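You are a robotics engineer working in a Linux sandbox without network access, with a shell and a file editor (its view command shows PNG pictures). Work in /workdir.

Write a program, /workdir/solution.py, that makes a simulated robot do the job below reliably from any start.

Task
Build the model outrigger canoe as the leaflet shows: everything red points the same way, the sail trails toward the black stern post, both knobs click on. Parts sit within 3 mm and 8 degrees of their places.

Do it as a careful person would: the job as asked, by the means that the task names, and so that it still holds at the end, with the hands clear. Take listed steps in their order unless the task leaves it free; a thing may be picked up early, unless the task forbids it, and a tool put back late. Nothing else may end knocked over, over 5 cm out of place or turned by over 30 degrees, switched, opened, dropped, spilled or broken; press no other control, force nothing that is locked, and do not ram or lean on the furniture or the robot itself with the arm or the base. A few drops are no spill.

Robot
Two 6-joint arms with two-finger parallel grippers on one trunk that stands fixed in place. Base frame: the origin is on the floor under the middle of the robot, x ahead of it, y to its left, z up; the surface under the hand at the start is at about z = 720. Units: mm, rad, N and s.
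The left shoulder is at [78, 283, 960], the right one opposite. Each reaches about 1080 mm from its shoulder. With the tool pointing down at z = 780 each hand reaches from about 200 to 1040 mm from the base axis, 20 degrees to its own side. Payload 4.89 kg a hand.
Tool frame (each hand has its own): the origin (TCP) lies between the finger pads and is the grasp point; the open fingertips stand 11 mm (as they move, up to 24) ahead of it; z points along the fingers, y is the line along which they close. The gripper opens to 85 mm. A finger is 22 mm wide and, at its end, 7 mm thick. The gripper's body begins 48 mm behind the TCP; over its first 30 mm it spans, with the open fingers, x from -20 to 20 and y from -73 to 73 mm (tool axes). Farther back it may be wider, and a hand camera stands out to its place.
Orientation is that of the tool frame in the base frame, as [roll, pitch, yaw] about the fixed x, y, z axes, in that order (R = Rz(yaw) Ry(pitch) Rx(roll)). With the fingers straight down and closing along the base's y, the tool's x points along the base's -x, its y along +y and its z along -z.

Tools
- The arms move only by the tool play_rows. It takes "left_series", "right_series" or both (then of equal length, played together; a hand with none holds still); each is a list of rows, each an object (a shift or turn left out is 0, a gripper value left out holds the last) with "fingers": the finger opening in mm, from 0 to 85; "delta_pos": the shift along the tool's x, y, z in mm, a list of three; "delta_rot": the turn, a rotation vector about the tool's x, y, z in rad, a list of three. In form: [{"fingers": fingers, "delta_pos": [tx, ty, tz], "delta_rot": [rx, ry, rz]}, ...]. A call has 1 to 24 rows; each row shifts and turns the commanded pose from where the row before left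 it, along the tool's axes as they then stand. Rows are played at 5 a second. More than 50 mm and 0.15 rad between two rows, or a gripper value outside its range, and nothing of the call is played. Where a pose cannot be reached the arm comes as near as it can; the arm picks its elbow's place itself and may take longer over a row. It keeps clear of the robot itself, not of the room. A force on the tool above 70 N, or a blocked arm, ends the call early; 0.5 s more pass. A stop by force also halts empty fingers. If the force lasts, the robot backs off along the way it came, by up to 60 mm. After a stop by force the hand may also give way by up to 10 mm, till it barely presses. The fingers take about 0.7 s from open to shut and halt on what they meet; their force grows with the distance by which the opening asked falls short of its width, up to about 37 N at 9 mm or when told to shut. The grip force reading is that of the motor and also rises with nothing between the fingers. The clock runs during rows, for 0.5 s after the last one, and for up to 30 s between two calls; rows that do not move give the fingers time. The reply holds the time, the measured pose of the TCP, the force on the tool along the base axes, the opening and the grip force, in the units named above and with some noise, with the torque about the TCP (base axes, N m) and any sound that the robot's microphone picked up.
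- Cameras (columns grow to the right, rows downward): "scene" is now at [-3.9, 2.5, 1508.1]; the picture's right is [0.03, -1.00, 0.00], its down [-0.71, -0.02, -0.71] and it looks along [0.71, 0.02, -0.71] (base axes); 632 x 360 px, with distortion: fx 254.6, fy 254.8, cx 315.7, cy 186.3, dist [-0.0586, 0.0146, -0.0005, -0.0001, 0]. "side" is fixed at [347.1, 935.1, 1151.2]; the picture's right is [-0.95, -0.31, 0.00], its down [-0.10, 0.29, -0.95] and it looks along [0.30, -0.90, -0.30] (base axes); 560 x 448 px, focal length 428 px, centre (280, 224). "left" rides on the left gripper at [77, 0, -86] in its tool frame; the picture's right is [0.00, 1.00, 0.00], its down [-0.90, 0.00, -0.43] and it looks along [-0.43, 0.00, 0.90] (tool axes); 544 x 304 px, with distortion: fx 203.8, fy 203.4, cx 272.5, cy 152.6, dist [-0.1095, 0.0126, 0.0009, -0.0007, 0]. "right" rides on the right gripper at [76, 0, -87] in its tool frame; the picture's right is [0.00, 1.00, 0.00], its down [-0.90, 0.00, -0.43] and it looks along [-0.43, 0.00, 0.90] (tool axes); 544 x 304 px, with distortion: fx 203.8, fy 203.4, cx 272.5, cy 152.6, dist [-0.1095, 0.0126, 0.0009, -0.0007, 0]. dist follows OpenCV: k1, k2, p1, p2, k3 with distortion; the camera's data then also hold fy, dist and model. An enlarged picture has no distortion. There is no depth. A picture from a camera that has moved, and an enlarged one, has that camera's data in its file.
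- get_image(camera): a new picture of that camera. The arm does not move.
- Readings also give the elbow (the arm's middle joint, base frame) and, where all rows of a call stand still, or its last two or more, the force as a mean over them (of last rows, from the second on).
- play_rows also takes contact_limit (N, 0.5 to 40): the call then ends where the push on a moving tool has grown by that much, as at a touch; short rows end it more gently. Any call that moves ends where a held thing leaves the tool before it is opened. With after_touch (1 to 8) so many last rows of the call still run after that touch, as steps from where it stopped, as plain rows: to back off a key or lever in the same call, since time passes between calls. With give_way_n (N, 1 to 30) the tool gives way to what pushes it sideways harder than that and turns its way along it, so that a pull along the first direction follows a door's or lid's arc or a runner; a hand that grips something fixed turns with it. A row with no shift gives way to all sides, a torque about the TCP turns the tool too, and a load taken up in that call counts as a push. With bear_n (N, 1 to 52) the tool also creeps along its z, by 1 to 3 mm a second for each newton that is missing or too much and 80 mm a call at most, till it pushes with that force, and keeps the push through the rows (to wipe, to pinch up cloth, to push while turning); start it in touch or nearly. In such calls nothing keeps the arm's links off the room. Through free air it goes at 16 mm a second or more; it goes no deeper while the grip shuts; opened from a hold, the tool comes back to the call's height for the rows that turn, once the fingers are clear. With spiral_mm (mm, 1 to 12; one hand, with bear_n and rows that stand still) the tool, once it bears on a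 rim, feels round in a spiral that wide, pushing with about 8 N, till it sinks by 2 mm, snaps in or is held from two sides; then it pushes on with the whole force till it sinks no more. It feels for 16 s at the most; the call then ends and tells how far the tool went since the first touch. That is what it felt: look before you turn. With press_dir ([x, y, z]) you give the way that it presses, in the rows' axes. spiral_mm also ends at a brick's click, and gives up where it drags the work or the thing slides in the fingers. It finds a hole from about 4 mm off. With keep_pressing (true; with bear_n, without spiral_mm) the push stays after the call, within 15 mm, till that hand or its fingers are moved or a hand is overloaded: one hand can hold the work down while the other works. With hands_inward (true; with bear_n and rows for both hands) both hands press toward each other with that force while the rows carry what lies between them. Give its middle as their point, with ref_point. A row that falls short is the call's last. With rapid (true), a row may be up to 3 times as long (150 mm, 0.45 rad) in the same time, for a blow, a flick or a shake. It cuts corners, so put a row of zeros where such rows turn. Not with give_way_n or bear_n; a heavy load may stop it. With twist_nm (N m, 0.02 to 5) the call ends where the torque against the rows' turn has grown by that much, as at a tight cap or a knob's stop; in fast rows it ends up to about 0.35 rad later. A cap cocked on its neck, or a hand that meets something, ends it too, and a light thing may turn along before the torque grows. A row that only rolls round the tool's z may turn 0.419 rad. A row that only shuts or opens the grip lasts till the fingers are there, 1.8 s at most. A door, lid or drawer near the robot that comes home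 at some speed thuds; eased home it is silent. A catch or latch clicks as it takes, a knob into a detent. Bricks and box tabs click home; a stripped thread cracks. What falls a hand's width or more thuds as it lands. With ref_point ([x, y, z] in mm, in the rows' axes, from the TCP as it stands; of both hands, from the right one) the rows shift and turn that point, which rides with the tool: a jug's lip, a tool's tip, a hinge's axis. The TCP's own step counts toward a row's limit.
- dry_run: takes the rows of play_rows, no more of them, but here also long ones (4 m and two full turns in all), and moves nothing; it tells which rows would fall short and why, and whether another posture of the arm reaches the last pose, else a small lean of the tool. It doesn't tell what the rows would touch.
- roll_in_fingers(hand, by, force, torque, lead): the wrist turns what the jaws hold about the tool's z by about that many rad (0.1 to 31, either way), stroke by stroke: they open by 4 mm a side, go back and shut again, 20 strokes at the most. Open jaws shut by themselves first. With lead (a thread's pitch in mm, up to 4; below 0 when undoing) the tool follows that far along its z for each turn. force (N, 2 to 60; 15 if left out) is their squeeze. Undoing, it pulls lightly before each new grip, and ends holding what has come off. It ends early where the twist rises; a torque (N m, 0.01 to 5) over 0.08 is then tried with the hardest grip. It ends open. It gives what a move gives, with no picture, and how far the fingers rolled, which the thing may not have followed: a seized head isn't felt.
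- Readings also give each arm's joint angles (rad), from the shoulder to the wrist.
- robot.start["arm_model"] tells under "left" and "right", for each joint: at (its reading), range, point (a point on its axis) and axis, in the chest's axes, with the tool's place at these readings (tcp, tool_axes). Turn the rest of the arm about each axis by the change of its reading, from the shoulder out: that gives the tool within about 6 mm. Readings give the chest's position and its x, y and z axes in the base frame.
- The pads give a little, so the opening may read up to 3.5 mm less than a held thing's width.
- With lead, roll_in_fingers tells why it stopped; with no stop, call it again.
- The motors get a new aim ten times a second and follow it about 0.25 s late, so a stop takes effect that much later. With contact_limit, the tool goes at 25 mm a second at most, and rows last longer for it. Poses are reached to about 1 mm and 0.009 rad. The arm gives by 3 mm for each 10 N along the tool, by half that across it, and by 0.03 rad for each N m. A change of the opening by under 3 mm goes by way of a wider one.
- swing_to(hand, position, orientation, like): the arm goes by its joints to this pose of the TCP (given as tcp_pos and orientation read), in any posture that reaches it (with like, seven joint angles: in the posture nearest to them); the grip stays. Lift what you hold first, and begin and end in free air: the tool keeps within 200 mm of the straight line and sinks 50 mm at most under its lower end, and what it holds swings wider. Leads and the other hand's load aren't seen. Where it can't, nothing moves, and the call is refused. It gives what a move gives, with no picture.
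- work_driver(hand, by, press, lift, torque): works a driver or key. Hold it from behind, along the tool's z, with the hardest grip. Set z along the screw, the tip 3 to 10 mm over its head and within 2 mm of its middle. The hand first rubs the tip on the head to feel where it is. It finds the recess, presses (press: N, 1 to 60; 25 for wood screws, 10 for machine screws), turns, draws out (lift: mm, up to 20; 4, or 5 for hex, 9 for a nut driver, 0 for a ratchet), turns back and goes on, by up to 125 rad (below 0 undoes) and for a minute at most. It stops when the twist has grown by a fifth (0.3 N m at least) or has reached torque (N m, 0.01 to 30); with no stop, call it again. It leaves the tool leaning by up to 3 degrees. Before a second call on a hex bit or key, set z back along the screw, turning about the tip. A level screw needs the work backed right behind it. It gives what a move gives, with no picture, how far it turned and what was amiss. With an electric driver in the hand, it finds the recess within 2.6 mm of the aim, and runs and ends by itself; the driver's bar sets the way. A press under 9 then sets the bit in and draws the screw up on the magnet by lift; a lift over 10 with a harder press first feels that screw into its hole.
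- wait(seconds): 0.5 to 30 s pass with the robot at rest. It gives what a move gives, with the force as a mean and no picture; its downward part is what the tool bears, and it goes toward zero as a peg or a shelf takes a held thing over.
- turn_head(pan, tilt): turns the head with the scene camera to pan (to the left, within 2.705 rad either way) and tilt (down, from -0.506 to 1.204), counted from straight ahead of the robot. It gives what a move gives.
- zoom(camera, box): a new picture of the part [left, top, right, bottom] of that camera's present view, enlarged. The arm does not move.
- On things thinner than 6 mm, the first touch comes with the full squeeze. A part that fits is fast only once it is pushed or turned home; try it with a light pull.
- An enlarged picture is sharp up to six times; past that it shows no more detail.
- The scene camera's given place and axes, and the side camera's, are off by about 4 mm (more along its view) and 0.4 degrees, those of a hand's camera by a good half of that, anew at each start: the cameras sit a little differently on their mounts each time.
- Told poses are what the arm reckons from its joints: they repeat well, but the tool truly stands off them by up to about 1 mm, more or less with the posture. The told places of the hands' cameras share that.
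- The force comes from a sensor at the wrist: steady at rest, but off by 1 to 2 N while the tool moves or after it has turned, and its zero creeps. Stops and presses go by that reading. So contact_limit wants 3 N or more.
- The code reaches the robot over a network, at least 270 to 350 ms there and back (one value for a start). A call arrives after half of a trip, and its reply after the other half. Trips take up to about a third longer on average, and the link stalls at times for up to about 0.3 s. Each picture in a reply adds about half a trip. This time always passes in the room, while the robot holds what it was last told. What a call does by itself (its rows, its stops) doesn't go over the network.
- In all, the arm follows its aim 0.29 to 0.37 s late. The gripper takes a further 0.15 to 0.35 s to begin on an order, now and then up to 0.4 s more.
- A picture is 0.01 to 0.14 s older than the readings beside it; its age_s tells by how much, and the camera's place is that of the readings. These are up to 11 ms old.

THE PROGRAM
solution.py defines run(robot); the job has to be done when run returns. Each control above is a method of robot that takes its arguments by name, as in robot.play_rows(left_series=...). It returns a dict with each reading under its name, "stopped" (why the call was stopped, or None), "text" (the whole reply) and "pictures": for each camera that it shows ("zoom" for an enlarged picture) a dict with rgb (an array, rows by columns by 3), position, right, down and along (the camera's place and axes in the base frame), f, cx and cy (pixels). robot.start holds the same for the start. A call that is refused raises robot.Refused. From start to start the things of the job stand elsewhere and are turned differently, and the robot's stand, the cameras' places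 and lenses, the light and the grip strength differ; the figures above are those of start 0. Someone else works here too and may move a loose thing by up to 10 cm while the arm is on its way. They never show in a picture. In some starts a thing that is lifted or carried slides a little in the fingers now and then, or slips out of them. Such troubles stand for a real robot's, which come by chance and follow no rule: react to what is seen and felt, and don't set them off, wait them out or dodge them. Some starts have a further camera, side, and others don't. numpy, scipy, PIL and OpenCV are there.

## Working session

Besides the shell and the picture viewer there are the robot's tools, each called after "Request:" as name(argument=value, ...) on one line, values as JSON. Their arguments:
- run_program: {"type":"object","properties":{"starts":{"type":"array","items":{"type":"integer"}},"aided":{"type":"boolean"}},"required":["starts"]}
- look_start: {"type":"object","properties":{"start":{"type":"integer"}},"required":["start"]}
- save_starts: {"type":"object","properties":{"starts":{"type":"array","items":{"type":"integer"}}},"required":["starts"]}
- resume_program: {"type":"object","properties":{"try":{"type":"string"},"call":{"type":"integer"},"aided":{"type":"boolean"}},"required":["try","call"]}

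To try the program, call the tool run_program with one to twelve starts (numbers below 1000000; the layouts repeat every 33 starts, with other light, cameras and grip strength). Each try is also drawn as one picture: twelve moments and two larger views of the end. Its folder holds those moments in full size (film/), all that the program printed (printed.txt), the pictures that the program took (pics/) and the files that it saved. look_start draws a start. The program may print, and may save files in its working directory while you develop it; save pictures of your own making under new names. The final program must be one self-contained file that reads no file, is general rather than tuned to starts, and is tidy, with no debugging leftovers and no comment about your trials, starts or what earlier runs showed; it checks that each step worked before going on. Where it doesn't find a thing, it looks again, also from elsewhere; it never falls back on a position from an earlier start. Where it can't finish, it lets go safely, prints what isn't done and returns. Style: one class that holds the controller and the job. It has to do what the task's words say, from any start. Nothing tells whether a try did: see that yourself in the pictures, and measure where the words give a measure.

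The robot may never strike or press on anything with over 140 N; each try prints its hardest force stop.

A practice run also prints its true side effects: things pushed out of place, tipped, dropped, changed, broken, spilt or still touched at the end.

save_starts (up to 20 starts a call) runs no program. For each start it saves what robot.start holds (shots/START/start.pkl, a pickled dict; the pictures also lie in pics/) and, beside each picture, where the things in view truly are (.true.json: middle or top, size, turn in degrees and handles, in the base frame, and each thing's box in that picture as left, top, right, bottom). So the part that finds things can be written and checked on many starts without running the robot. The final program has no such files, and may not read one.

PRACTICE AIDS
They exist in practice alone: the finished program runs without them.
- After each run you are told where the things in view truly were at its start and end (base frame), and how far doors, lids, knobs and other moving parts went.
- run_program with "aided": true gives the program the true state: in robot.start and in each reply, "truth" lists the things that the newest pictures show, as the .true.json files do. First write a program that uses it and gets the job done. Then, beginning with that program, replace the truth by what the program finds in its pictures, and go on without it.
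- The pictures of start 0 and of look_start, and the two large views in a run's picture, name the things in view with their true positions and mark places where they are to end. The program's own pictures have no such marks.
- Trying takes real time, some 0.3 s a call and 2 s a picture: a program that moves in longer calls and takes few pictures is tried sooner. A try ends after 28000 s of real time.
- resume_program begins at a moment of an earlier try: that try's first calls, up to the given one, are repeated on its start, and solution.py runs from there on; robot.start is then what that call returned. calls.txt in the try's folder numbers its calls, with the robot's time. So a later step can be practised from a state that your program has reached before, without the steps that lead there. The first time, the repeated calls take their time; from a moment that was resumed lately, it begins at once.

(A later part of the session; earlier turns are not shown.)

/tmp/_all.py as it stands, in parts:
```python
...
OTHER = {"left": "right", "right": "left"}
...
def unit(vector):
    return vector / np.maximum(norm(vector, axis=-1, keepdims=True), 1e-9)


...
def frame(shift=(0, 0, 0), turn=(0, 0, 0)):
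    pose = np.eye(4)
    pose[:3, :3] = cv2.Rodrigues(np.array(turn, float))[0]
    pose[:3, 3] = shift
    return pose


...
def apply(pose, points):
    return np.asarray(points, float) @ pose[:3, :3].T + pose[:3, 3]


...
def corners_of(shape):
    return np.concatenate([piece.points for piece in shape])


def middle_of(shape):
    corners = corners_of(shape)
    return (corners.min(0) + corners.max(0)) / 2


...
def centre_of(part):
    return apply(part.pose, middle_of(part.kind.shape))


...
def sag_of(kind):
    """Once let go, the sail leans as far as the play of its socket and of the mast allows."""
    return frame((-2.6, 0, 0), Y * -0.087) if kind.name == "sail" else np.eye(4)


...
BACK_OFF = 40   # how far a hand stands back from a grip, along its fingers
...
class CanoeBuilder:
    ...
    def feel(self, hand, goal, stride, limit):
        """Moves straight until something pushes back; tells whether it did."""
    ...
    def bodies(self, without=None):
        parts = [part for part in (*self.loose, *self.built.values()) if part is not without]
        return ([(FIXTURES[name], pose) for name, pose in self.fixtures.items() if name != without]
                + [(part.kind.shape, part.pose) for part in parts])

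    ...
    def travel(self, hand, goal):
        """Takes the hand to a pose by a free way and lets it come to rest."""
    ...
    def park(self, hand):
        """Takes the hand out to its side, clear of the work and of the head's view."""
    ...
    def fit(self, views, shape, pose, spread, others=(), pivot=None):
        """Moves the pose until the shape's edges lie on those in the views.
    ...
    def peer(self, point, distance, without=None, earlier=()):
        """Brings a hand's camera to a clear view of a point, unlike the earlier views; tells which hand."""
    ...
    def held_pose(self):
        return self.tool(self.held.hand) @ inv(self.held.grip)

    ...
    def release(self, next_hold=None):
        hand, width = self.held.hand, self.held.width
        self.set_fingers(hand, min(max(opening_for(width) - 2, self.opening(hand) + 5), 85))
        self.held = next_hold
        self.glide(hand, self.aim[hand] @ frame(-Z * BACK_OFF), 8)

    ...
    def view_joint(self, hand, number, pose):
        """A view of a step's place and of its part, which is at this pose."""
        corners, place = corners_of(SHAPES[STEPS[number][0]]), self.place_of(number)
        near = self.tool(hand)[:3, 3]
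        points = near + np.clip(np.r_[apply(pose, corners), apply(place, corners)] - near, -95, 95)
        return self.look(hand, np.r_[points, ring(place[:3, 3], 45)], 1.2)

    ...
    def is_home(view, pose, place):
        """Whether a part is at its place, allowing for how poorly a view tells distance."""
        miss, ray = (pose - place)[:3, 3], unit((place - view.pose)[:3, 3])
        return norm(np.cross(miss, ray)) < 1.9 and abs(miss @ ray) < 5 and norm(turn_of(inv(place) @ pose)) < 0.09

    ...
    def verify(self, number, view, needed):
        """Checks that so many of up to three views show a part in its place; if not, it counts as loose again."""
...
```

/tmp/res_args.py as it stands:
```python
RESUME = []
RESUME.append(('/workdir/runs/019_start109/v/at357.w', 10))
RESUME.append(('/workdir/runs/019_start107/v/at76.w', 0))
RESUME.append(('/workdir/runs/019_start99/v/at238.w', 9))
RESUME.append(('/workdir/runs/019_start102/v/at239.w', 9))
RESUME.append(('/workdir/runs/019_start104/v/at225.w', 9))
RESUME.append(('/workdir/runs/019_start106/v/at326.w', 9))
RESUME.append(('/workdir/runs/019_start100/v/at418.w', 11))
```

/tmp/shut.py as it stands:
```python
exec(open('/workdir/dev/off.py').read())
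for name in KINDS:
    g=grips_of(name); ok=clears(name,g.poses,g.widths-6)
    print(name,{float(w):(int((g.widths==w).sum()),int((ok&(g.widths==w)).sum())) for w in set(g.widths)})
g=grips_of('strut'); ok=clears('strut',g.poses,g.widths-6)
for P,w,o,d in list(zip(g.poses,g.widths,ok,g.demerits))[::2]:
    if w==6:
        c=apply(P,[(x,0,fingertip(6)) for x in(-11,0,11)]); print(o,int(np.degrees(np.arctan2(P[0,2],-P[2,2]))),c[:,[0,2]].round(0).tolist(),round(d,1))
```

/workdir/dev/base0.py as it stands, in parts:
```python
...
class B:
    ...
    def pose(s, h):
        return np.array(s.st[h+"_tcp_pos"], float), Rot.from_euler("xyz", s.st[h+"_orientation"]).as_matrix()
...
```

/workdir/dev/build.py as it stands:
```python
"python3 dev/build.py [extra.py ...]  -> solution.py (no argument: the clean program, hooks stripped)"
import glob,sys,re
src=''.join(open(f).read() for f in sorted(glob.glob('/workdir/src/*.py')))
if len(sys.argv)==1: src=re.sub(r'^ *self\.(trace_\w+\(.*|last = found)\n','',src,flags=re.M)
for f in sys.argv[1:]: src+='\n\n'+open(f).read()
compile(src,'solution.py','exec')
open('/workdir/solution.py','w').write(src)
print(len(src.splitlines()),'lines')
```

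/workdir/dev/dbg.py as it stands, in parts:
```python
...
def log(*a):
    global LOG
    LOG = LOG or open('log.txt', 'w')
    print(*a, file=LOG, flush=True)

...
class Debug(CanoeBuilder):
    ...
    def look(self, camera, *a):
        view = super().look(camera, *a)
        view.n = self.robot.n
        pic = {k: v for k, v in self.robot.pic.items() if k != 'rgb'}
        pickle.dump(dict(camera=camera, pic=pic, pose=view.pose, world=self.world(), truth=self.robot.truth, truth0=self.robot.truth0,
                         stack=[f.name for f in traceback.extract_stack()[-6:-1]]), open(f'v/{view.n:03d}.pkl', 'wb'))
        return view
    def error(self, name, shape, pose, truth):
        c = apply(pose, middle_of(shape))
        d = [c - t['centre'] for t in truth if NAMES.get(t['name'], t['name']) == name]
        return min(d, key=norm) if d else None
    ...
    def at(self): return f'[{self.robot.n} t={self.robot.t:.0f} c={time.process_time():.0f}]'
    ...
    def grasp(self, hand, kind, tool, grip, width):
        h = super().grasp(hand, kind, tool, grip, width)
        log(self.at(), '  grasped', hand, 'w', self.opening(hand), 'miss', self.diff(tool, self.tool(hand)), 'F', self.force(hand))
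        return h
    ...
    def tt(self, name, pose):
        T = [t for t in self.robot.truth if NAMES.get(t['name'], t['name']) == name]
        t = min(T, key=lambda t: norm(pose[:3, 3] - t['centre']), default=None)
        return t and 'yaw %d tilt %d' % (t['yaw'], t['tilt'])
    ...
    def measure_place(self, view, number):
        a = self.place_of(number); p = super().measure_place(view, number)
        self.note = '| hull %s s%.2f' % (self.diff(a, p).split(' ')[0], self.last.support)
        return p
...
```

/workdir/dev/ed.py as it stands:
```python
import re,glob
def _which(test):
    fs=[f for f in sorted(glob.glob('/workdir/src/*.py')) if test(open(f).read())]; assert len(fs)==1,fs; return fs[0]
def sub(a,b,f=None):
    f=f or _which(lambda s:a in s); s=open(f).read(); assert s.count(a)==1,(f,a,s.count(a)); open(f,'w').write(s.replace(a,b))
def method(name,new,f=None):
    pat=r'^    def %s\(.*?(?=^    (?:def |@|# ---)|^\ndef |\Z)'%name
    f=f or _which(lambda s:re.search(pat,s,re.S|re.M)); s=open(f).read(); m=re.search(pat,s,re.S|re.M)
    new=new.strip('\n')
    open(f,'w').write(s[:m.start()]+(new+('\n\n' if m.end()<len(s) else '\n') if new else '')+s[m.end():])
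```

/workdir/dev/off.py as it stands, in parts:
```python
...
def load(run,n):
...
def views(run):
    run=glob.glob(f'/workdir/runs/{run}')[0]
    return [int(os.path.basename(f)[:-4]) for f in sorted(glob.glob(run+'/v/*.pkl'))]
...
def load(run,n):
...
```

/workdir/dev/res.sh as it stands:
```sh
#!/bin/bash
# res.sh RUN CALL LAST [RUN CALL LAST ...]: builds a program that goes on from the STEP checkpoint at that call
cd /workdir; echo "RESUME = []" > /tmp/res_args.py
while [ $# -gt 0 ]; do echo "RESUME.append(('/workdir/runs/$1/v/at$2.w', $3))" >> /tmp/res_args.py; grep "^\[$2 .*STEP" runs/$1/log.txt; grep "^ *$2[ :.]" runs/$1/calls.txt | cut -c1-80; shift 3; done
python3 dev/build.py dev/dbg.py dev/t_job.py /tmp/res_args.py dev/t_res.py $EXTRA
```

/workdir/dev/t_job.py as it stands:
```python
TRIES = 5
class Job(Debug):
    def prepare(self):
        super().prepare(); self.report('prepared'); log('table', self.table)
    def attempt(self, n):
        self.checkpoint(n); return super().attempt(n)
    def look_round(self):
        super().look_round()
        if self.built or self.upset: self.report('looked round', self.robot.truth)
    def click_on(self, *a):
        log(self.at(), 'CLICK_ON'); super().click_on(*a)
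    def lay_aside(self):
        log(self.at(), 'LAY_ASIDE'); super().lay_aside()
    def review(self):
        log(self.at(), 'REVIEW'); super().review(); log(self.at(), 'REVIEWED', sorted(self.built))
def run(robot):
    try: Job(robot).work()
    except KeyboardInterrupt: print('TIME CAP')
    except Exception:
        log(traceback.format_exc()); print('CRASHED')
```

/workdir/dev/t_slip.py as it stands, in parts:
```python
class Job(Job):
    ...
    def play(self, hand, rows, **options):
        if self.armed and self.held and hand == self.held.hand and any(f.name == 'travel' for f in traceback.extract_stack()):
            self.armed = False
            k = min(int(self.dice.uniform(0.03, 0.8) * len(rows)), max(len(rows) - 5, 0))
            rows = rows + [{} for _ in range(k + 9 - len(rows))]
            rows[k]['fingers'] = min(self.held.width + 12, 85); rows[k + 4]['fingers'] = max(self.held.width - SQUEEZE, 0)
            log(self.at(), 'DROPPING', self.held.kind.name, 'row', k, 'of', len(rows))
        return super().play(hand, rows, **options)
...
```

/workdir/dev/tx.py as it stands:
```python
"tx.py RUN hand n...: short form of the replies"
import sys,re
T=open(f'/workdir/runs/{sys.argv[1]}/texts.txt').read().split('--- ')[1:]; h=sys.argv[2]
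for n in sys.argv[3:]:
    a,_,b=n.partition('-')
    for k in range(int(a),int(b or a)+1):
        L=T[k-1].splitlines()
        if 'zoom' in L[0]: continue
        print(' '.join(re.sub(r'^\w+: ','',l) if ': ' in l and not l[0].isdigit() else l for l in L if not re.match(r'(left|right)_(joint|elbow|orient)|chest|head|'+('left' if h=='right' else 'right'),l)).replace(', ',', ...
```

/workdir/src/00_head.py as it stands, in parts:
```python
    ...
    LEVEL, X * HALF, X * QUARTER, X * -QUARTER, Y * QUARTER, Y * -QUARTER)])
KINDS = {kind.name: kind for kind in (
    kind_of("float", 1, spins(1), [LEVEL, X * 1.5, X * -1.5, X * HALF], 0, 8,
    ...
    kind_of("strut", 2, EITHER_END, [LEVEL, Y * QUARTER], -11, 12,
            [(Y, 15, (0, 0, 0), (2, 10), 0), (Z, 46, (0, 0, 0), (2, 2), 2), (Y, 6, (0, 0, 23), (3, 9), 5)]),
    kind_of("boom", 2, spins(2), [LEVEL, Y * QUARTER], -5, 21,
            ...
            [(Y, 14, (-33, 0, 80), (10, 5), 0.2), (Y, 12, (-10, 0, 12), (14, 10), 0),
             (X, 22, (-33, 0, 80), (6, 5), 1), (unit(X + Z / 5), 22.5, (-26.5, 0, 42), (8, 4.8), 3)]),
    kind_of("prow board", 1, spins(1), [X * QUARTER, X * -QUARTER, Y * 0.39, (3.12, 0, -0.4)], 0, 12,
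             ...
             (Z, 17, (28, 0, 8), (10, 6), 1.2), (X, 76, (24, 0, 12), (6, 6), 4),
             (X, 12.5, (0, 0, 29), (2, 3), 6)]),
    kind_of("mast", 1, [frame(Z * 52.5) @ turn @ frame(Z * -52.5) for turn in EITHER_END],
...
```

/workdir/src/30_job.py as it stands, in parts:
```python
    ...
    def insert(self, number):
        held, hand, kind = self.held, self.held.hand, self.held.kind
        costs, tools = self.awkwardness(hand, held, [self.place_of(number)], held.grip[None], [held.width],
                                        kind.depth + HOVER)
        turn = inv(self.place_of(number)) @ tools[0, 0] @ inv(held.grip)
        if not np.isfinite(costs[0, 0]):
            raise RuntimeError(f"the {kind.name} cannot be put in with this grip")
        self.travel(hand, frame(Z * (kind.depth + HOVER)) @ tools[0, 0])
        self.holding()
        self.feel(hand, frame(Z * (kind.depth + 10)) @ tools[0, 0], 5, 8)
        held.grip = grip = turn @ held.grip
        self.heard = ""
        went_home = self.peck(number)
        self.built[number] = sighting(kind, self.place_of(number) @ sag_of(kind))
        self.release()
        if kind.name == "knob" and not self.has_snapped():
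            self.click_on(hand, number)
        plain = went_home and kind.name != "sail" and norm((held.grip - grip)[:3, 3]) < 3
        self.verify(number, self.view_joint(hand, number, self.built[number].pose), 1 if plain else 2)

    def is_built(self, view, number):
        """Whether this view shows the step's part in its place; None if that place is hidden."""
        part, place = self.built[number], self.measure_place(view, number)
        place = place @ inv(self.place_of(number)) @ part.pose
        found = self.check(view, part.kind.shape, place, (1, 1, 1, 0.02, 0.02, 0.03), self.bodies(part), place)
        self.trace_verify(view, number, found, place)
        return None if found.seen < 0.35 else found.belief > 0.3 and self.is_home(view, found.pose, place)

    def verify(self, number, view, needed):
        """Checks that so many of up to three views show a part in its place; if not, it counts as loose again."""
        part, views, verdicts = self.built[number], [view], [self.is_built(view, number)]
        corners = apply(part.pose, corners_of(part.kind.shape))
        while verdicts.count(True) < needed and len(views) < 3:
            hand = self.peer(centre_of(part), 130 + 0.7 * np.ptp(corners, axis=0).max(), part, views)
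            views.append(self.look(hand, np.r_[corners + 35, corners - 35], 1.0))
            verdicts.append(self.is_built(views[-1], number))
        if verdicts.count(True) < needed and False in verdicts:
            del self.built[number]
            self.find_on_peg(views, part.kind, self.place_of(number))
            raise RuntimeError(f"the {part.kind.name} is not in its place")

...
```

```bash
cd /workdir && python3 - <<'E'
exec(open('/workdir/dev/ed.py').read())
sub("(Y, 6, (0, 0, 23), (3, 9), 5)","(Y, 6, (0, 0, 25), (3, 9), 5)")
sub("""(unit(X + Z / 5), 22.5, (-26.5, 0, 42), (8, 4.8), 3)]),""","""(unit(X + Z / 5), 22.5, (-26.5, 0, 42), (8, 4.8), 3), BY_TENON]),""")
sub("""(X, 12.5, (0, 0, 29), (2, 3), 6)]),""","""(X, 12.5, (0, 0, 29), (2, 3), 6), BY_TENON]),""")
sub("""KINDS = {kind.name: kind for kind in (""","""BY_TENON = (X, 16, (0, 0, -14), (3, 9), 6)
KINDS = {kind.name: kind for kind in (""")
sub("""        plain = went_home and kind.name != "sail" and norm((held.grip - grip)[:3, 3]) < 3
        self.verify(number, self.view_joint(hand, number, self.built[number].pose), 1 if plain else 2)
""","""        view = self.view_joint(hand, number, self.built[number].pose)
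        if kind.name == "sail" and went_home:
            self.trim_sail(held, number)
        plain = kind.name != "sail" and norm((held.grip - grip)[:3, 3]) < 3
        self.verify(number, view, 3 if not went_home else 1 if plain else 2)

    def view_part(self, part, earlier=()):
        \"\"\"A hand's view of a part that is built in: from above, or else unlike the earlier views.\"\"\"
        corners = apply(part.pose, corners_of(part.kind.shape))
        hand = self.peer(centre_of(part), 130 + 0.7 * np.ptp(corners, axis=0).max(), part, earlier)
        return self.look(hand, np.r_[corners + 35, corners - 35], 1.0)

    def trim_sail(self, hold, number):
        \"\"\"Takes hold of the sail again and turns it on its mast, if it does not trail straight aft.\"\"\"
        hand, sail, shape = hold.hand, self.built[number], hold.kind.shape
        for _ in range(2):
            view = self.view_part(sail)
            place = self.measure_place(view, number) @ sag_of(sail.kind)
            found = self.fit([view], shape, place, (1.5, 1.5, 0.5, 0.02, 0.02, 0.06), self.bodies(sail), place)
            miss = inv(place) @ found.pose
            self.trace_trim(found, miss)
            if found.support < 0.35 or (abs(apply(miss, middle_of(shape))[1]) < 2 and abs(miss[1, 0]) < 0.05):
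                return
            swung = place @ frame(turn=Z * miss[1, 0])
            swung[:2, 3] = found.pose[:2, 3]
            self.park(OTHER[hand])
            self.travel(hand, swung @ hold.grip @ frame(-Z * BACK_OFF))
            self.held = self.grasp(hand, sail.kind, swung @ hold.grip, hold.grip, hold.width)
            self.feel(hand, place @ self.held.grip, 1, 7)
            self.release()
""")
sub("""        corners = apply(part.pose, corners_of(part.kind.shape))
        while verdicts.count(True) < needed and len(views) < 3:
            hand = self.peer(centre_of(part), 130 + 0.7 * np.ptp(corners, axis=0).max(), part, views)
            views.append(self.look(hand, np.r_[corners + 35, corners - 35], 1.0))
""","""        while verdicts.count(True) < needed and len(views) < 3:
            views.append(self.view_part(part, views))
""")
sub("""        return None if found.seen < 0.35 else found.belief > 0.3 and self.is_home(view, found.pose, place)
""","""        if found.seen < (0.14 if part.kind.name == "sail" else 0.35):
            return None
        return found.belief > 0.3 and self.is_home(view, found.pose, place)
""")
s=open('dev/dbg.py').read()
s+='''    def trace_trim(self, f, miss):
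        p = self.built[11]
        log(self.at(), '  TRIM lat %.1f yaw %.1f s%.2f' % (apply(miss, middle_of(p.kind.shape))[1], np.degrees(miss[1, 0]), f.support), 'goal-truth', self.error('sail', p.kind.shape, p.pose, self.robot.truth), self.tt('sail', p.pose), [t['centre'] for t in self.robot.truth if t['name'] == 'sail'], self.note)
'''
open('dev/dbg.py','w').write(s)
E
OMP_NUM_THREADS=1 python3 /tmp/shut.py | head -9; for r in 019_start105 019_start100 023_start21 016_start19 016_start36 017_start51 019_start108; do echo $r $(grep "STEP 11" runs/$r/log.txt | head -1) $(ls runs/$r/v/*.w | wc -l); done
```

```text
float {14.0: (116, 110), 20.0: (116, 114), 22.0: (160, 160), 24.0: (100, 100), 25.0: (42, 42)}
strut {6.0: (64, 42), 46.0: (40, 40), 15.0: (122, 122)}
boom {10.0: (34, 34), 14.0: (258, 258)}
knob {17.0: (40, 40), 19.0: (136, 136)}
seat {62.0: (70, 70), 9.0: (40, 40), 30.0: (114, 114)}
stern post {12.0: (86, 86), 14.0: (92, 92), 16.0: (108, 108), 22.5: (98, 88), 22.0: (98, 98)}
prow board {12.0: (102, 102), 12.5: (166, 166), 76.0: (158, 158), 16.0: (66, 66), 17.0: (66, 60)}
mast {10.0: (140, 140)}
sail {18.0: (109, 105), 4.4: (66, 66), 6.6: (111, 71)}
019_start105 [318 t=744 c=136] STEP 11 sail 14
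019_start100 [375 t=894 c=167] STEP 11 sail 20
023_start21 [340 t=783 c=108] STEP 11 sail 13
016_start19 [269 t=610 c=80] STEP 11 sail 12
016_start36 [243 t=542 c=55] STEP 11 sail 12
017_start51 [256 t=586 c=66] STEP 11 sail 12
019_start108 [269 t=627 c=94] STEP 11 sail 14
```

```bash
cd /workdir && cat > dev/t_yaw.py <<'E'
class Job(Job):
    "turns the sail by some degrees before it is let go"
    def peck(self, number):
        home = super().peck(number)
        if number == 11 and home:
            hand, pivot = self.held.hand, frame(self.held_pose()[:3, 3])
            turn = self.random.choice((-1, 1)) * self.random.uniform(0.04, 0.08)
            log(self.at(), 'INJECT yaw %.1f' % np.degrees(turn))
            self.feel(hand, pivot @ frame(turn=Z * turn) @ inv(pivot) @ self.aim[hand], 1, 7)
        return home
E
EXTRA=dev/t_yaw.py bash dev/res.sh 016_start36 243 11
```

```text
[243 t=542 c=55] STEP 11 sail
243 542.5 s zoom
2232 lines
```

Request:
resume_program(try="016_start36", call=243, aided=true)

```text
start 36: the program crashed; ended at 543 s after 0 calls; force stops 0; side effects: none; picture: runs/027_start36/film.png
truly, at the start (base frame, mm): outrigger float middle [1046.0, -343.0, 731.0], turned 113.0 degrees; strut middle [1006.0, 300.0, 743.0], turned -121.0 degrees; boom middle [597.0, -180.0, 725.0], turned -91.0 degrees; strut middle [625.0, 61.0, 743.0], turned -116.0 degrees; boom middle [755.0, -309.0, 725.0], turned 88.0 degrees; canoe seat middle [858.0, -234.0, 724.0], turned 92.0 degrees; prow board middle [547.0, 241.0, 726.0], turned 124.0 degrees; stern post middle [845.0, 320.0, 779.0], turned -90.0 degrees; mast middle [735.0, 335.0, 777.0], turned -90.0 degrees; sail middle [905.0, 338.0, 855.0], turned -90.0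 degrees; boom knob middle [914.0, -129.0, 728.0], turned -136.0 degrees; boom knob middle [861.0, -309.0, 728.0], turned 106.0 degrees; green coral middle [709.0, -467.0, 749.0], turned -90.0 degrees; purple coral middle [763.0, -468.0, 757.0], turned -90.0 degrees; pink coral middle [709.0, -523.0, 753.0], turned -90.0 degrees; pink coral middle [817.0, -467.0, 753.0], turned -40.0 degrees
truly, at the end (base frame, mm): outrigger float middle [720.0, 0.0, 755.0], turned -90.0 degrees; strut middle [720.0, 90.0, 777.0], turned -134.0 degrees; boom middle [778.0, 90.0, 793.0], turned -90.0 degrees; strut middle [720.0, -51.0, 777.0], turned -136.0 degrees; boom middle [778.0, -50.0, 793.0], turned 90.0 degrees; canoe seat middle [835.0, 46.0, 792.0], turned 90.0 degrees; prow board middle [835.0, -154.0, 798.0], turned -90.0 degrees; stern post middle [835.0, 185.0, 825.0], turned -90.0 degrees; mast middle [835.0, -6.0, 816.0], turned -121.0 degrees; sail middle [905.0, 338.0, 855.0], turned -90.0 degrees; boom knob middle [835.0, -50.0, 807.0], turned -122.0 degrees; boom knob middle [835.0, 90.0, 807.0], turned 131.0 degrees; canoe hull middle [785.0, 20.0, 764.0], turned -90.0 degrees; leaflet middle [1065.0, 48.0, 853.0], turned -93.0 degrees; pink coral middle [709.0, -523.0, 753.0], turned -90.0 degrees; ballast weight middle [690.0, -615.0, 728.0], turned -90.0 degrees
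Traceback (most recent call last):
  File "solution.py", line 2213, in run
    b.resume(path); tried = []; log(path)
    ~~~~~~~~^^^^^^
  File "solution.py", line 2154, in resume
    w = pickle.load(open(path, 'rb'))
                    ~~~~^^^^^^^^^^^^
FileNotFoundError: [Errno 2] No such file or directory: '/workdir/runs/016_start36/v/at243.w'
```

```bash
cd /workdir && ls runs/016_start36/v/*.w | tr '\n' ' '; python3 - <<'E'
import pickle
w=pickle.load(open('/workdir/runs/016_start36/v/step11.w','rb'))
print(w.keys(), w.get('extra'), type(w['trim']), [list(p) for p in w['loose']], list(w['built'][0]))
w['extra']=dict(upset={},trail=[],heard='')
for p in w['loose']+list(w['built'].values()): p.setdefault('plain',True); p.setdefault('belief',0.7)
pickle.dump(w,open('/workdir/runs/016_start36/v/at243.w','wb'))
E
```

```text
runs/016_start36/v/step0.w runs/016_start36/v/step1.w runs/016_start36/v/step10.w runs/016_start36/v/step11.w runs/016_start36/v/step2.w runs/016_start36/v/step3.w runs/016_start36/v/step4.w runs/016_start36/v/step5.w runs/016_start36/v/step6.w runs/016_start36/v/step7.w runs/016_start36/v/step8.w runs/016_start36/v/step9.w dict_keys(['state', 'aim', 'mount', 'trim', 'table', 'fixtures', 'loose', 'built', 'held', 'lenses']) None <class 'numpy.ndarray'> [['kind', 'pose', 'belief', 'plain']] ['kind', 'pose', 'belief', 'plain']
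```

Request:
resume_program(try="016_start36", call=243, aided=true)

```text
start 36: the program ran to its end; ended at 660 s after 48 calls; force stops 0; side effects: none; picture: runs/028_start36/film.png
truly, at the start (base frame, mm): outrigger float middle [1046.0, -343.0, 731.0], turned 113.0 degrees; strut middle [1006.0, 300.0, 743.0], turned -121.0 degrees; boom middle [597.0, -180.0, 725.0], turned -91.0 degrees; strut middle [625.0, 61.0, 743.0], turned -116.0 degrees; boom middle [755.0, -309.0, 725.0], turned 88.0 degrees; canoe seat middle [858.0, -234.0, 724.0], turned 92.0 degrees; prow board middle [547.0, 241.0, 726.0], turned 124.0 degrees; stern post middle [845.0, 320.0, 779.0], turned -90.0 degrees; mast middle [735.0, 335.0, 777.0], turned -90.0 degrees; sail middle [905.0, 338.0, 855.0], turned -90.0 degrees; boom knob middle [914.0, -129.0, 728.0], turned -136.0 degrees; boom knob middle [861.0, -309.0, 728.0], turned 106.0 degrees; green coral middle [709.0, -467.0, 749.0], turned -90.0 degrees; purple coral middle [763.0, -468.0, 757.0], turned -90.0 degrees; pink coral middle [709.0, -523.0, 753.0], turned -90.0 degrees; pink coral middle [817.0, -467.0, 753.0], turned -40.0 degrees
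truly, at the end (base frame, mm): outrigger float middle [720.0, 0.0, 755.0], turned -90.0 degrees; strut middle [720.0, 90.0, 777.0], turned -134.0 degrees; boom middle [778.0, 90.0, 793.0], turned -90.0 degrees; strut middle [720.0, -51.0, 777.0], turned -136.0 degrees; boom middle [778.0, -50.0, 793.0], turned 90.0 degrees; canoe seat middle [835.0, 46.0, 792.0], turned 90.0 degrees; prow board middle [835.0, -154.0, 798.0], turned -90.0 degrees; stern post middle [835.0, 185.0, 825.0], turned -90.0 degrees; mast middle [835.0, -4.0, 817.0], turned -119.0 degrees; sail middle [834.0, 45.0, 948.0], turned -88.0 degrees; boom knob middle [835.0, -50.0, 807.0], turned -122.0 degrees; boom knob middle [835.0, 90.0, 807.0], turned 131.0 degrees; pink coral middle [709.0, -523.0, 753.0], turned -90.0 degrees; ballast weight middle [690.0, -615.0, 728.0], turned -90.0 degrees; green coral middle [709.0, -467.0, 749.0], turned -90.0 degrees; yellow coral middle [763.0, -523.0, 761.0], turned -40.0 degrees
```

```bash
cd /workdir && sed -n 1,24p runs/028_start36/log.txt | cut -c1-230; python3 dev/tx.py 028_start36 right 17-36 | cut -c1-200
```

```text
/workdir/runs/016_start36/v/at243.w
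[0 t=0 c=0] STEP 11 sail
[5 t=552 c=3] PICK sail left cost 16.8 hand_over w 6.6 tilt 18 at [905.6 337.4 855.2] b 0.71 err [ 0.6 -0.6  0.2]
[8 t=559 c=3]   grasped left w 6.8 miss [0.4,0.0,-0.4] [0.0,-0.2,-0.2]° F [0.1, -0.2, 0.7]
[16 t=578 c=3]  hand [3.7,-0.2,1.7] [-0.1,1.9,0.2]° s0.57 w 6.8 err0 [ 1.2 -0.4  0.6] err [1.1 0.3 1.1] yaw -90 tilt 45 
[19 t=585 c=3]   grasped right w 16.7 miss [0.2,-0.1,-0.5] [0.0,0.1,0.2]° F [0.3, -0.3, -0.4]
      mast [0.1,0.0,0.0] [0.0,0.0,0.0]° s0.67 err [-0.2  0.1  0.8] across s0.74
[26 t=599 c=4]  hand [0.4,0.2,-2.0] [0.5,0.6,1.0]° s0.73 w 16.7 err0 [-3.1 -0.5  0.5] err [-2.  -1.7  1. ] yaw -94 tilt 2 | hull [-0.3,-0.5,-0.2] s0.71
      off [1.8,-1.1,42.5] [-1.2,-0.2,-1.1]° F [-0.0, 0.2, -0.3]
      mast [0.8,-0.4,0.0] [0.2,0.4,0.0]° s0.74 err [-0.5  0.7  0.9] across s0.74
[31 t=610 c=5]  hand [0.2,-0.1,-0.2] [0.9,0.4,0.3]° s0.71 w 16.7 err0 [-2.1 -1.1  0.9] err [-1.4 -0.6  0.5] yaw -93 tilt 1 | hull [0.0,-0.1,0.0] s0.69
      off [-0.8,0.3,-0.3] [0.3,0.2,-1.0]° F [0.3, 0.2, 1.8]
[31 t=610 c=5] INJECT yaw 4.2
[38 t=628 c=6]   TRIM lat -0.8 yaw 1.7 s0.63 goal-truth [ 0.9  0.9 -0.1] yaw -88 tilt 5 [[834.0, 45.0, 948.0]] | hull [0.3,-0.1,-0.1] s0.73
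[38 t=628 c=6]   VERIFY True [-0.5,0.9,0.1] [-0.2,0.1,1.0]° b 0.80 seen 0.38 goal-truth [ 0.6  1.5 -0.1] yaw -88 tilt 5 | hull [-0.6,-0.2,-0.5] s0.65
[40 t=632 c=7]   VERIFY True [0.3,0.0,0.1] [0.0,0.8,1.5]° b 0.46 seen 1.00 goal-truth [ 1.   1.2 -0.1] yaw -88 tilt 5 | hull [0.3,0.3,-0.1] s0.73
[40 t=632 c=7] REVIEW
[42 t=637 c=7]   VERIFY True [0.3,0.3,0.0] [0.8,0.1,-0.1]° b 0.91 seen 0.95 goal-truth [-0.3  0.5  0.5] yaw -90 tilt 0 | hull [0.2,0.0,0.0] s0.67
[42 t=637 c=7]   VERIFY True [1.1,-0.1,0.0] [0.5,1.3,-0.1]° b 0.83 seen 0.25 goal-truth [-0.3  1.5  0.5] yaw -136 tilt 0 | hull [0.0,0.0,0.1] s0.70
[44 t=644 c=8]   VERIFY True [0.0,0.2,0.0] [0.3,0.0,0.0]° b 0.74 seen 0.60 goal-truth [0.3 0.6 0.5] yaw -136 tilt 0 | hull [0.8,0.6,0.0] s0.68
[44 t=644 c=8]   VERIFY True [-0.2,-0.1,0.0] [0.0,0.0,0.1]° b 0.77 seen 0.31 goal-truth [-0.   0.3  0.5] yaw -134 tilt 0 | hull [-0.7,-0.3,-0.1] s0.70
[47 t=654 c=9]   VERIFY True [0.1,-0.2,0.3] [0.5,-0.8,0.0]° b 0.82 seen 0.60 goal-truth [1.2 0.2 0.5] yaw -134 tilt 0 | hull [0.1,1.3,-0.2] s0.68
[47 t=654 c=9]   VERIFY True [-0.4,-0.1,0.0] [0.1,1.6,0.2]° b 0.83 seen 0.85 goal-truth [-0.1  0.3  0.5] yaw -90 tilt 0 | hull [-0.4,-0.8,-0.3] s0.68
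[47 t=654 c=9]   VERIFY True [0.7,-0.2,-0.2] [0.0,-0.7,0.1]° b 0.87 seen 0.85 goal-truth [-0.7  0.6  0.5] yaw 90 tilt 0 | hull [-0.3,-0.2,-0.1] s0.69
17 play_rows {}  580.7 [544.8,-102.0,943.0] [2.1,-6.0,-4.4] [0.62,-0.1,0.41] 27.5 0.1 right joints allow a turn about the tool's z of: [3.84,-2.094]
18 play_rows {'contact_limit': 8}  583.3 [558.5,-96.5,914.8] [-0.3,-0.3,-0.5] [0.06,-0.08,0.0] 27.5 0.1 right joints allow a turn about the tool's z of: [3.84,-2.094]
19 play_rows {}  585.1 [558.5,-96.5,914.7] [-0.3,-0.3,-0.4] right_mean force: [-0.06,-0.36,-0.45] [-0.03,-0.04,0.05] 16.7 41.0 right joints allow a turn about the tool's z of: [3.84,-2.094]
20 play_rows {}  587.0 [558.5,-96.4,914.6] [-0.2,-0.3,-0.4] right_mean force: [-0.21,-0.19,-0.45] [0.04,-0.05,0.0] 16.7 40.6
21 play_rows {}  589.1 [558.5,-96.4,914.6] [-0.3,0.4,-0.6] [-0.04,-0.07,-0.05] 16.7 41.2
22 play_rows {}  594.6 [558.6,-96.4,914.6] [-0.1,0.1,-0.5] [-0.02,-0.05,0.02] 16.7 41.1
23 play_rows {}  597.5 [828.9,-17.8,922.0] [-1.0,0.8,1.7] [-0.27,0.03,-0.15] 16.7 40.5 right joints allow a turn about the tool's z of: [3.491,-2.443]
24 play_rows {'contact_limit': 8}  599.3 [828.9,-16.8,903.9] [0.2,0.0,-0.3] [-0.01,0.01,0.04] 16.7 40.7 right joints allow a turn about the tool's z of: [3.491,-2.443]
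27 play_rows {}  602.6 [829.5,-15.1,897.2] [0.1,-0.4,-0.1] [0.01,0.01,0.04] 16.7 40.1 right joints allow a turn about the tool's z of: [3.665,-2.443]
28 play_rows {'contact_limit': 9.768}  608.4 [829.4,-15.0,860.9] [0.1,0.7,4.7] [0.03,-0.03,-0.03] 16.7 40.8 right joints allow a turn about the tool's z of: [3.665,-2.443]
29 play_rows {'contact_limit': 9.768}  610.4 [829.4,-15.1,861.0] [0.2,-0.3,1.8] [0.06,0.0,0.04] 16.7 41.0 right joints allow a turn about the tool's z of: [3.665,-2.443] stopped in row 4 (right hand):
32 play_rows {'contact_limit': 7}  613.4 [830.9,-15.6,861.2] [0.0,-0.2,3.3] [0.09,-0.01,0.04] 16.7 41.1 right joints allow a turn about the tool's z of: [3.665,-2.269]
33 play_rows {}  615.1 [830.9,-15.7,860.1] [0.3,-0.5,-0.2] right_mean force: [0.21,-0.27,0.8] [0.06,0.01,0.06] 25.7 0.1 right joints allow a turn about the tool's z of: [3.665,-2.269]
34 play_rows {}  617.6 [815.1,-47.1,879.8] [0.0,0.0,-0.3] [0.04,-0.02,0.0] 25.7 0.0 right joints allow a turn about the tool's z of: [3.665,-2.269]
36 play_rows {}  623.1 [500.3,-599.9,991.4] [0.9,2.0,0.3] [-0.14,0.18,0.0] 25.7 0.0 right joints allow a turn about the tool's z of: [3.665,-2.269]
```

```bash
cd /workdir && sed 's/self.random.choice((-1, 1)) \* self.random.uniform(0.04, 0.08)/-0.05/' dev/t_yaw.py > /tmp/t_yaw.py && EXTRA=/tmp/t_yaw.py bash dev/res.sh 016_start36 243 11
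```

```text
[243 t=542 c=55] STEP 11 sail
243 542.5 s zoom
2232 lines
```

Request:
resume_program(try="016_start36", call=243, aided=true)

```text
start 36: the program ran to its end; ended at 690 s after 58 calls; force stops 0; side effects: none; picture: runs/029_start36/film.png
truly, at the start (base frame, mm): outrigger float middle [1046.0, -343.0, 731.0], turned 113.0 degrees; strut middle [1006.0, 300.0, 743.0], turned -121.0 degrees; boom middle [597.0, -180.0, 725.0], turned -91.0 degrees; strut middle [625.0, 61.0, 743.0], turned -116.0 degrees; boom middle [755.0, -309.0, 725.0], turned 88.0 degrees; canoe seat middle [858.0, -234.0, 724.0], turned 92.0 degrees; prow board middle [547.0, 241.0, 726.0], turned 124.0 degrees; stern post middle [845.0, 320.0, 779.0], turned -90.0 degrees; mast middle [735.0, 335.0, 777.0], turned -90.0 degrees; sail middle [905.0, 338.0, 855.0], turned -90.0 degrees; boom knob middle [914.0, -129.0, 728.0], turned -136.0 degrees; boom knob middle [861.0, -309.0, 728.0], turned 106.0 degrees; green coral middle [709.0, -467.0, 749.0], turned -90.0 degrees; purple coral middle [763.0, -468.0, 757.0], turned -90.0 degrees; pink coral middle [709.0, -523.0, 753.0], turned -90.0 degrees; pink coral middle [817.0, -467.0, 753.0], turned -40.0 degrees
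truly, at the end (base frame, mm): outrigger float middle [720.0, 0.0, 755.0], turned -90.0 degrees; strut middle [720.0, 90.0, 777.0], turned -134.0 degrees; boom middle [778.0, 90.0, 793.0], turned -90.0 degrees; strut middle [720.0, -51.0, 777.0], turned -136.0 degrees; boom middle [778.0, -50.0, 793.0], turned 90.0 degrees; canoe seat middle [835.0, 46.0, 792.0], turned 90.0 degrees; prow board middle [835.0, -154.0, 798.0], turned -90.0 degrees; stern post middle [835.0, 185.0, 825.0], turned -90.0 degrees; mast middle [835.0, -4.0, 817.0], turned -124.0 degrees; sail middle [836.0, 45.0, 948.0], turned -92.0 degrees; boom knob middle [835.0, -50.0, 807.0], turned -122.0 degrees; boom knob middle [835.0, 90.0, 807.0], turned 131.0 degrees; pink coral middle [709.0, -523.0, 753.0], turned -90.0 degrees; ballast weight middle [690.0, -615.0, 728.0], turned -90.0 degrees; green coral middle [709.0, -467.0, 749.0], turned -90.0 degrees; yellow coral middle [763.0, -523.0, 761.0], turned -40.0 degrees
```

```bash
cd /workdir && r=$(ls runs | tail -1); sed -n 8,24p runs/$r/log.txt | cut -c1-230; python3 dev/tx.py $r right 38-52 | cut -c1-120
```

```text
[24 t=596 c=4]  hand [-0.3,0.1,-0.5] [0.1,-0.1,0.3]° s0.74 w 17.3 err0 [-1.1 -1.   0.1] err [-0.8 -1.6  0.8] yaw -92 tilt 1 | hull [-0.4,-0.3,-0.3] s0.71
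      off [0.2,0.1,42.2] [-0.3,0.1,-0.5]° F [0.3, -0.2, 0.2]
      mast [-1.6,1.0,0.0] [-0.5,-0.9,0.0]° s0.72 err [-0.5 -0.1  0.7] across s0.74
[30 t=609 c=5]  hand [0.1,-0.2,0.4] [0.8,0.0,0.2]° s0.70 w 17.3 err0 [-0.8 -1.8  0.6] err [-0.4 -1.3  0.3] yaw -92 tilt 1 | hull [0.2,0.0,-0.3] s0.69
      off [-0.2,-0.2,-0.2] [0.4,-0.1,-1.0]° F [0.2, -0.4, 0.8]
[30 t=609 c=5] INJECT yaw -2.9
[37 t=627 c=5]   TRIM lat 3.7 yaw -6.0 s0.45 goal-truth [-5.1  1.  -0.1] yaw -95 tilt 5 [[840.0, 45.0, 948.0]] | hull [0.1,-0.4,-0.1] s0.70
[42 t=643 c=5]   grasped right w 17.3 miss [-0.5,0.1,0.5] [0.0,-0.3,0.2]° F [-0.6, 0.2, -0.1]
[48 t=658 c=6]   TRIM lat 1.1 yaw -1.7 s0.61 goal-truth [-0.5  1.  -0.1] yaw -92 tilt 5 [[836.0, 45.0, 948.0]] | hull [-0.1,0.6,0.0] s0.72
[48 t=658 c=6]   VERIFY True [-0.7,1.4,0.2] [-0.5,0.0,-1.9]° b 0.78 seen 0.30 goal-truth [-1.   1.4 -0.1] yaw -92 tilt 5 | hull [-0.4,-0.2,-0.3] s0.67
[50 t=661 c=7]   VERIFY True [0.4,0.2,0.0] [0.2,0.5,-1.4]° b 0.61 seen 1.00 goal-truth [-0.6  1.4 -0.1] yaw -92 tilt 5 | hull [0.1,0.1,-0.1] s0.72
[50 t=661 c=7] REVIEW
[52 t=667 c=7]   VERIFY True [0.3,0.3,0.0] [0.8,0.1,-0.1]° b 0.91 seen 0.95 goal-truth [0.1 0.7 0.5] yaw -90 tilt 0 | hull [0.1,0.0,0.0] s0.65
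[52 t=667 c=7]   VERIFY True [1.0,0.0,0.1] [0.5,1.3,-0.1]° b 0.84 seen 0.24 goal-truth [0.  1.7 0.5] yaw -136 tilt 0 | hull [0.0,0.0,0.0] s0.70
[54 t=673 c=8]   VERIFY True [0.1,0.1,0.0] [0.5,0.0,-0.1]° b 0.71 seen 0.60 goal-truth [0.1 0.9 0.5] yaw -136 tilt 0 | hull [0.8,0.1,-0.2] s0.69
[54 t=673 c=8]   VERIFY True [0.0,-0.1,-0.1] [0.0,0.1,0.0]° b 0.75 seen 0.32 goal-truth [0.3 0.5 0.5] yaw -134 tilt 0 | hull [-0.7,0.2,0.0] s0.69
[57 t=683 c=9]   VERIFY True [0.2,-0.2,0.3] [0.2,-0.7,0.1]° b 0.80 seen 0.60 goal-truth [1.2 0.5 0.5] yaw -134 tilt 0 | hull [0.0,0.9,-0.5] s0.69
38 play_rows {}  632.3 [501.0,-600.3,991.1] [0.5,2.2,1.0] [-0.17,0.12,0.01] 25.9 0.2
39 play_rows {}  637.1 [807.9,-37.0,886.1] [-0.2,-0.3,-0.5] [0.06,-0.03,0.02] 25.9 0.2 right joints allow a turn about t
40 play_rows {}  638.6 [812.0,-32.8,881.5] [0.0,-0.5,-0.4] [0.08,-0.01,0.06] 25.9 0.0 right joints allow a turn about th
41 play_rows {'contact_limit': 8}  641.4 [828.0,-10.8,863.6] [0.4,0.4,0.1] [-0.04,0.04,-0.01] 25.9 0.1 right joints allo
42 play_rows {}  643.2 [828.0,-10.8,863.7] [0.2,0.6,-0.1] right_mean force: [0.25,0.7,-0.07] [-0.04,0.01,-0.05] 17.3 40.
43 play_rows {'contact_limit': 7}  644.7 [828.9,-11.0,864.3] [0.2,-0.5,0.0] [0.02,0.0,0.03] 17.3 41.1 right joints allow
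44 play_rows {}  646.4 [828.8,-11.0,864.4] [0.1,-0.3,0.0] right_mean force: [-0.03,-0.28,-0.13] [0.03,-0.01,0.01] 25.9 0
45 play_rows {}  648.6 [812.2,-39.6,886.5] [0.1,0.1,0.0] [-0.03,-0.01,-0.01] 25.9 0.1 right joints allow a turn about th
46 play_rows {}  653.5 [500.7,-600.0,991.7] [1.1,1.8,0.5] [-0.15,0.18,-0.01] 25.9 0.0 right joints allow a turn about th
47 play_rows {}  658.3 [500.9,-599.9,991.7] [0.4,1.7,0.9] [-0.11,0.05,-0.02] 25.9 0.0
49 play_rows {}  661.2 [501.1,-599.8,991.7] [0.7,1.4,0.9] [-0.08,0.1,-0.01] 25.9 0.1
51 play_rows {}  667.0 [501.1,-599.8,991.7] [0.3,1.4,0.4] [-0.09,0.05,0.0] 25.9 0.0
```

```bash
cd /workdir && cp -r src dev/keep/src_029 && sed -i 's/uniform(0.03, 0.8)/uniform(0.2, 1.0)/; s/^WEIGHTS = .*/WEIGHTS = [1, 1.5, 1.5, .7, .7, .7, .7, 1.5, 1.5, 1.5, 1, 1]/' dev/t_slip.py && python3 dev/build.py dev/dbg.py dev/t_job.py dev/t_slip.py dev/t_yaw.py
```

```text
2230 lines
```

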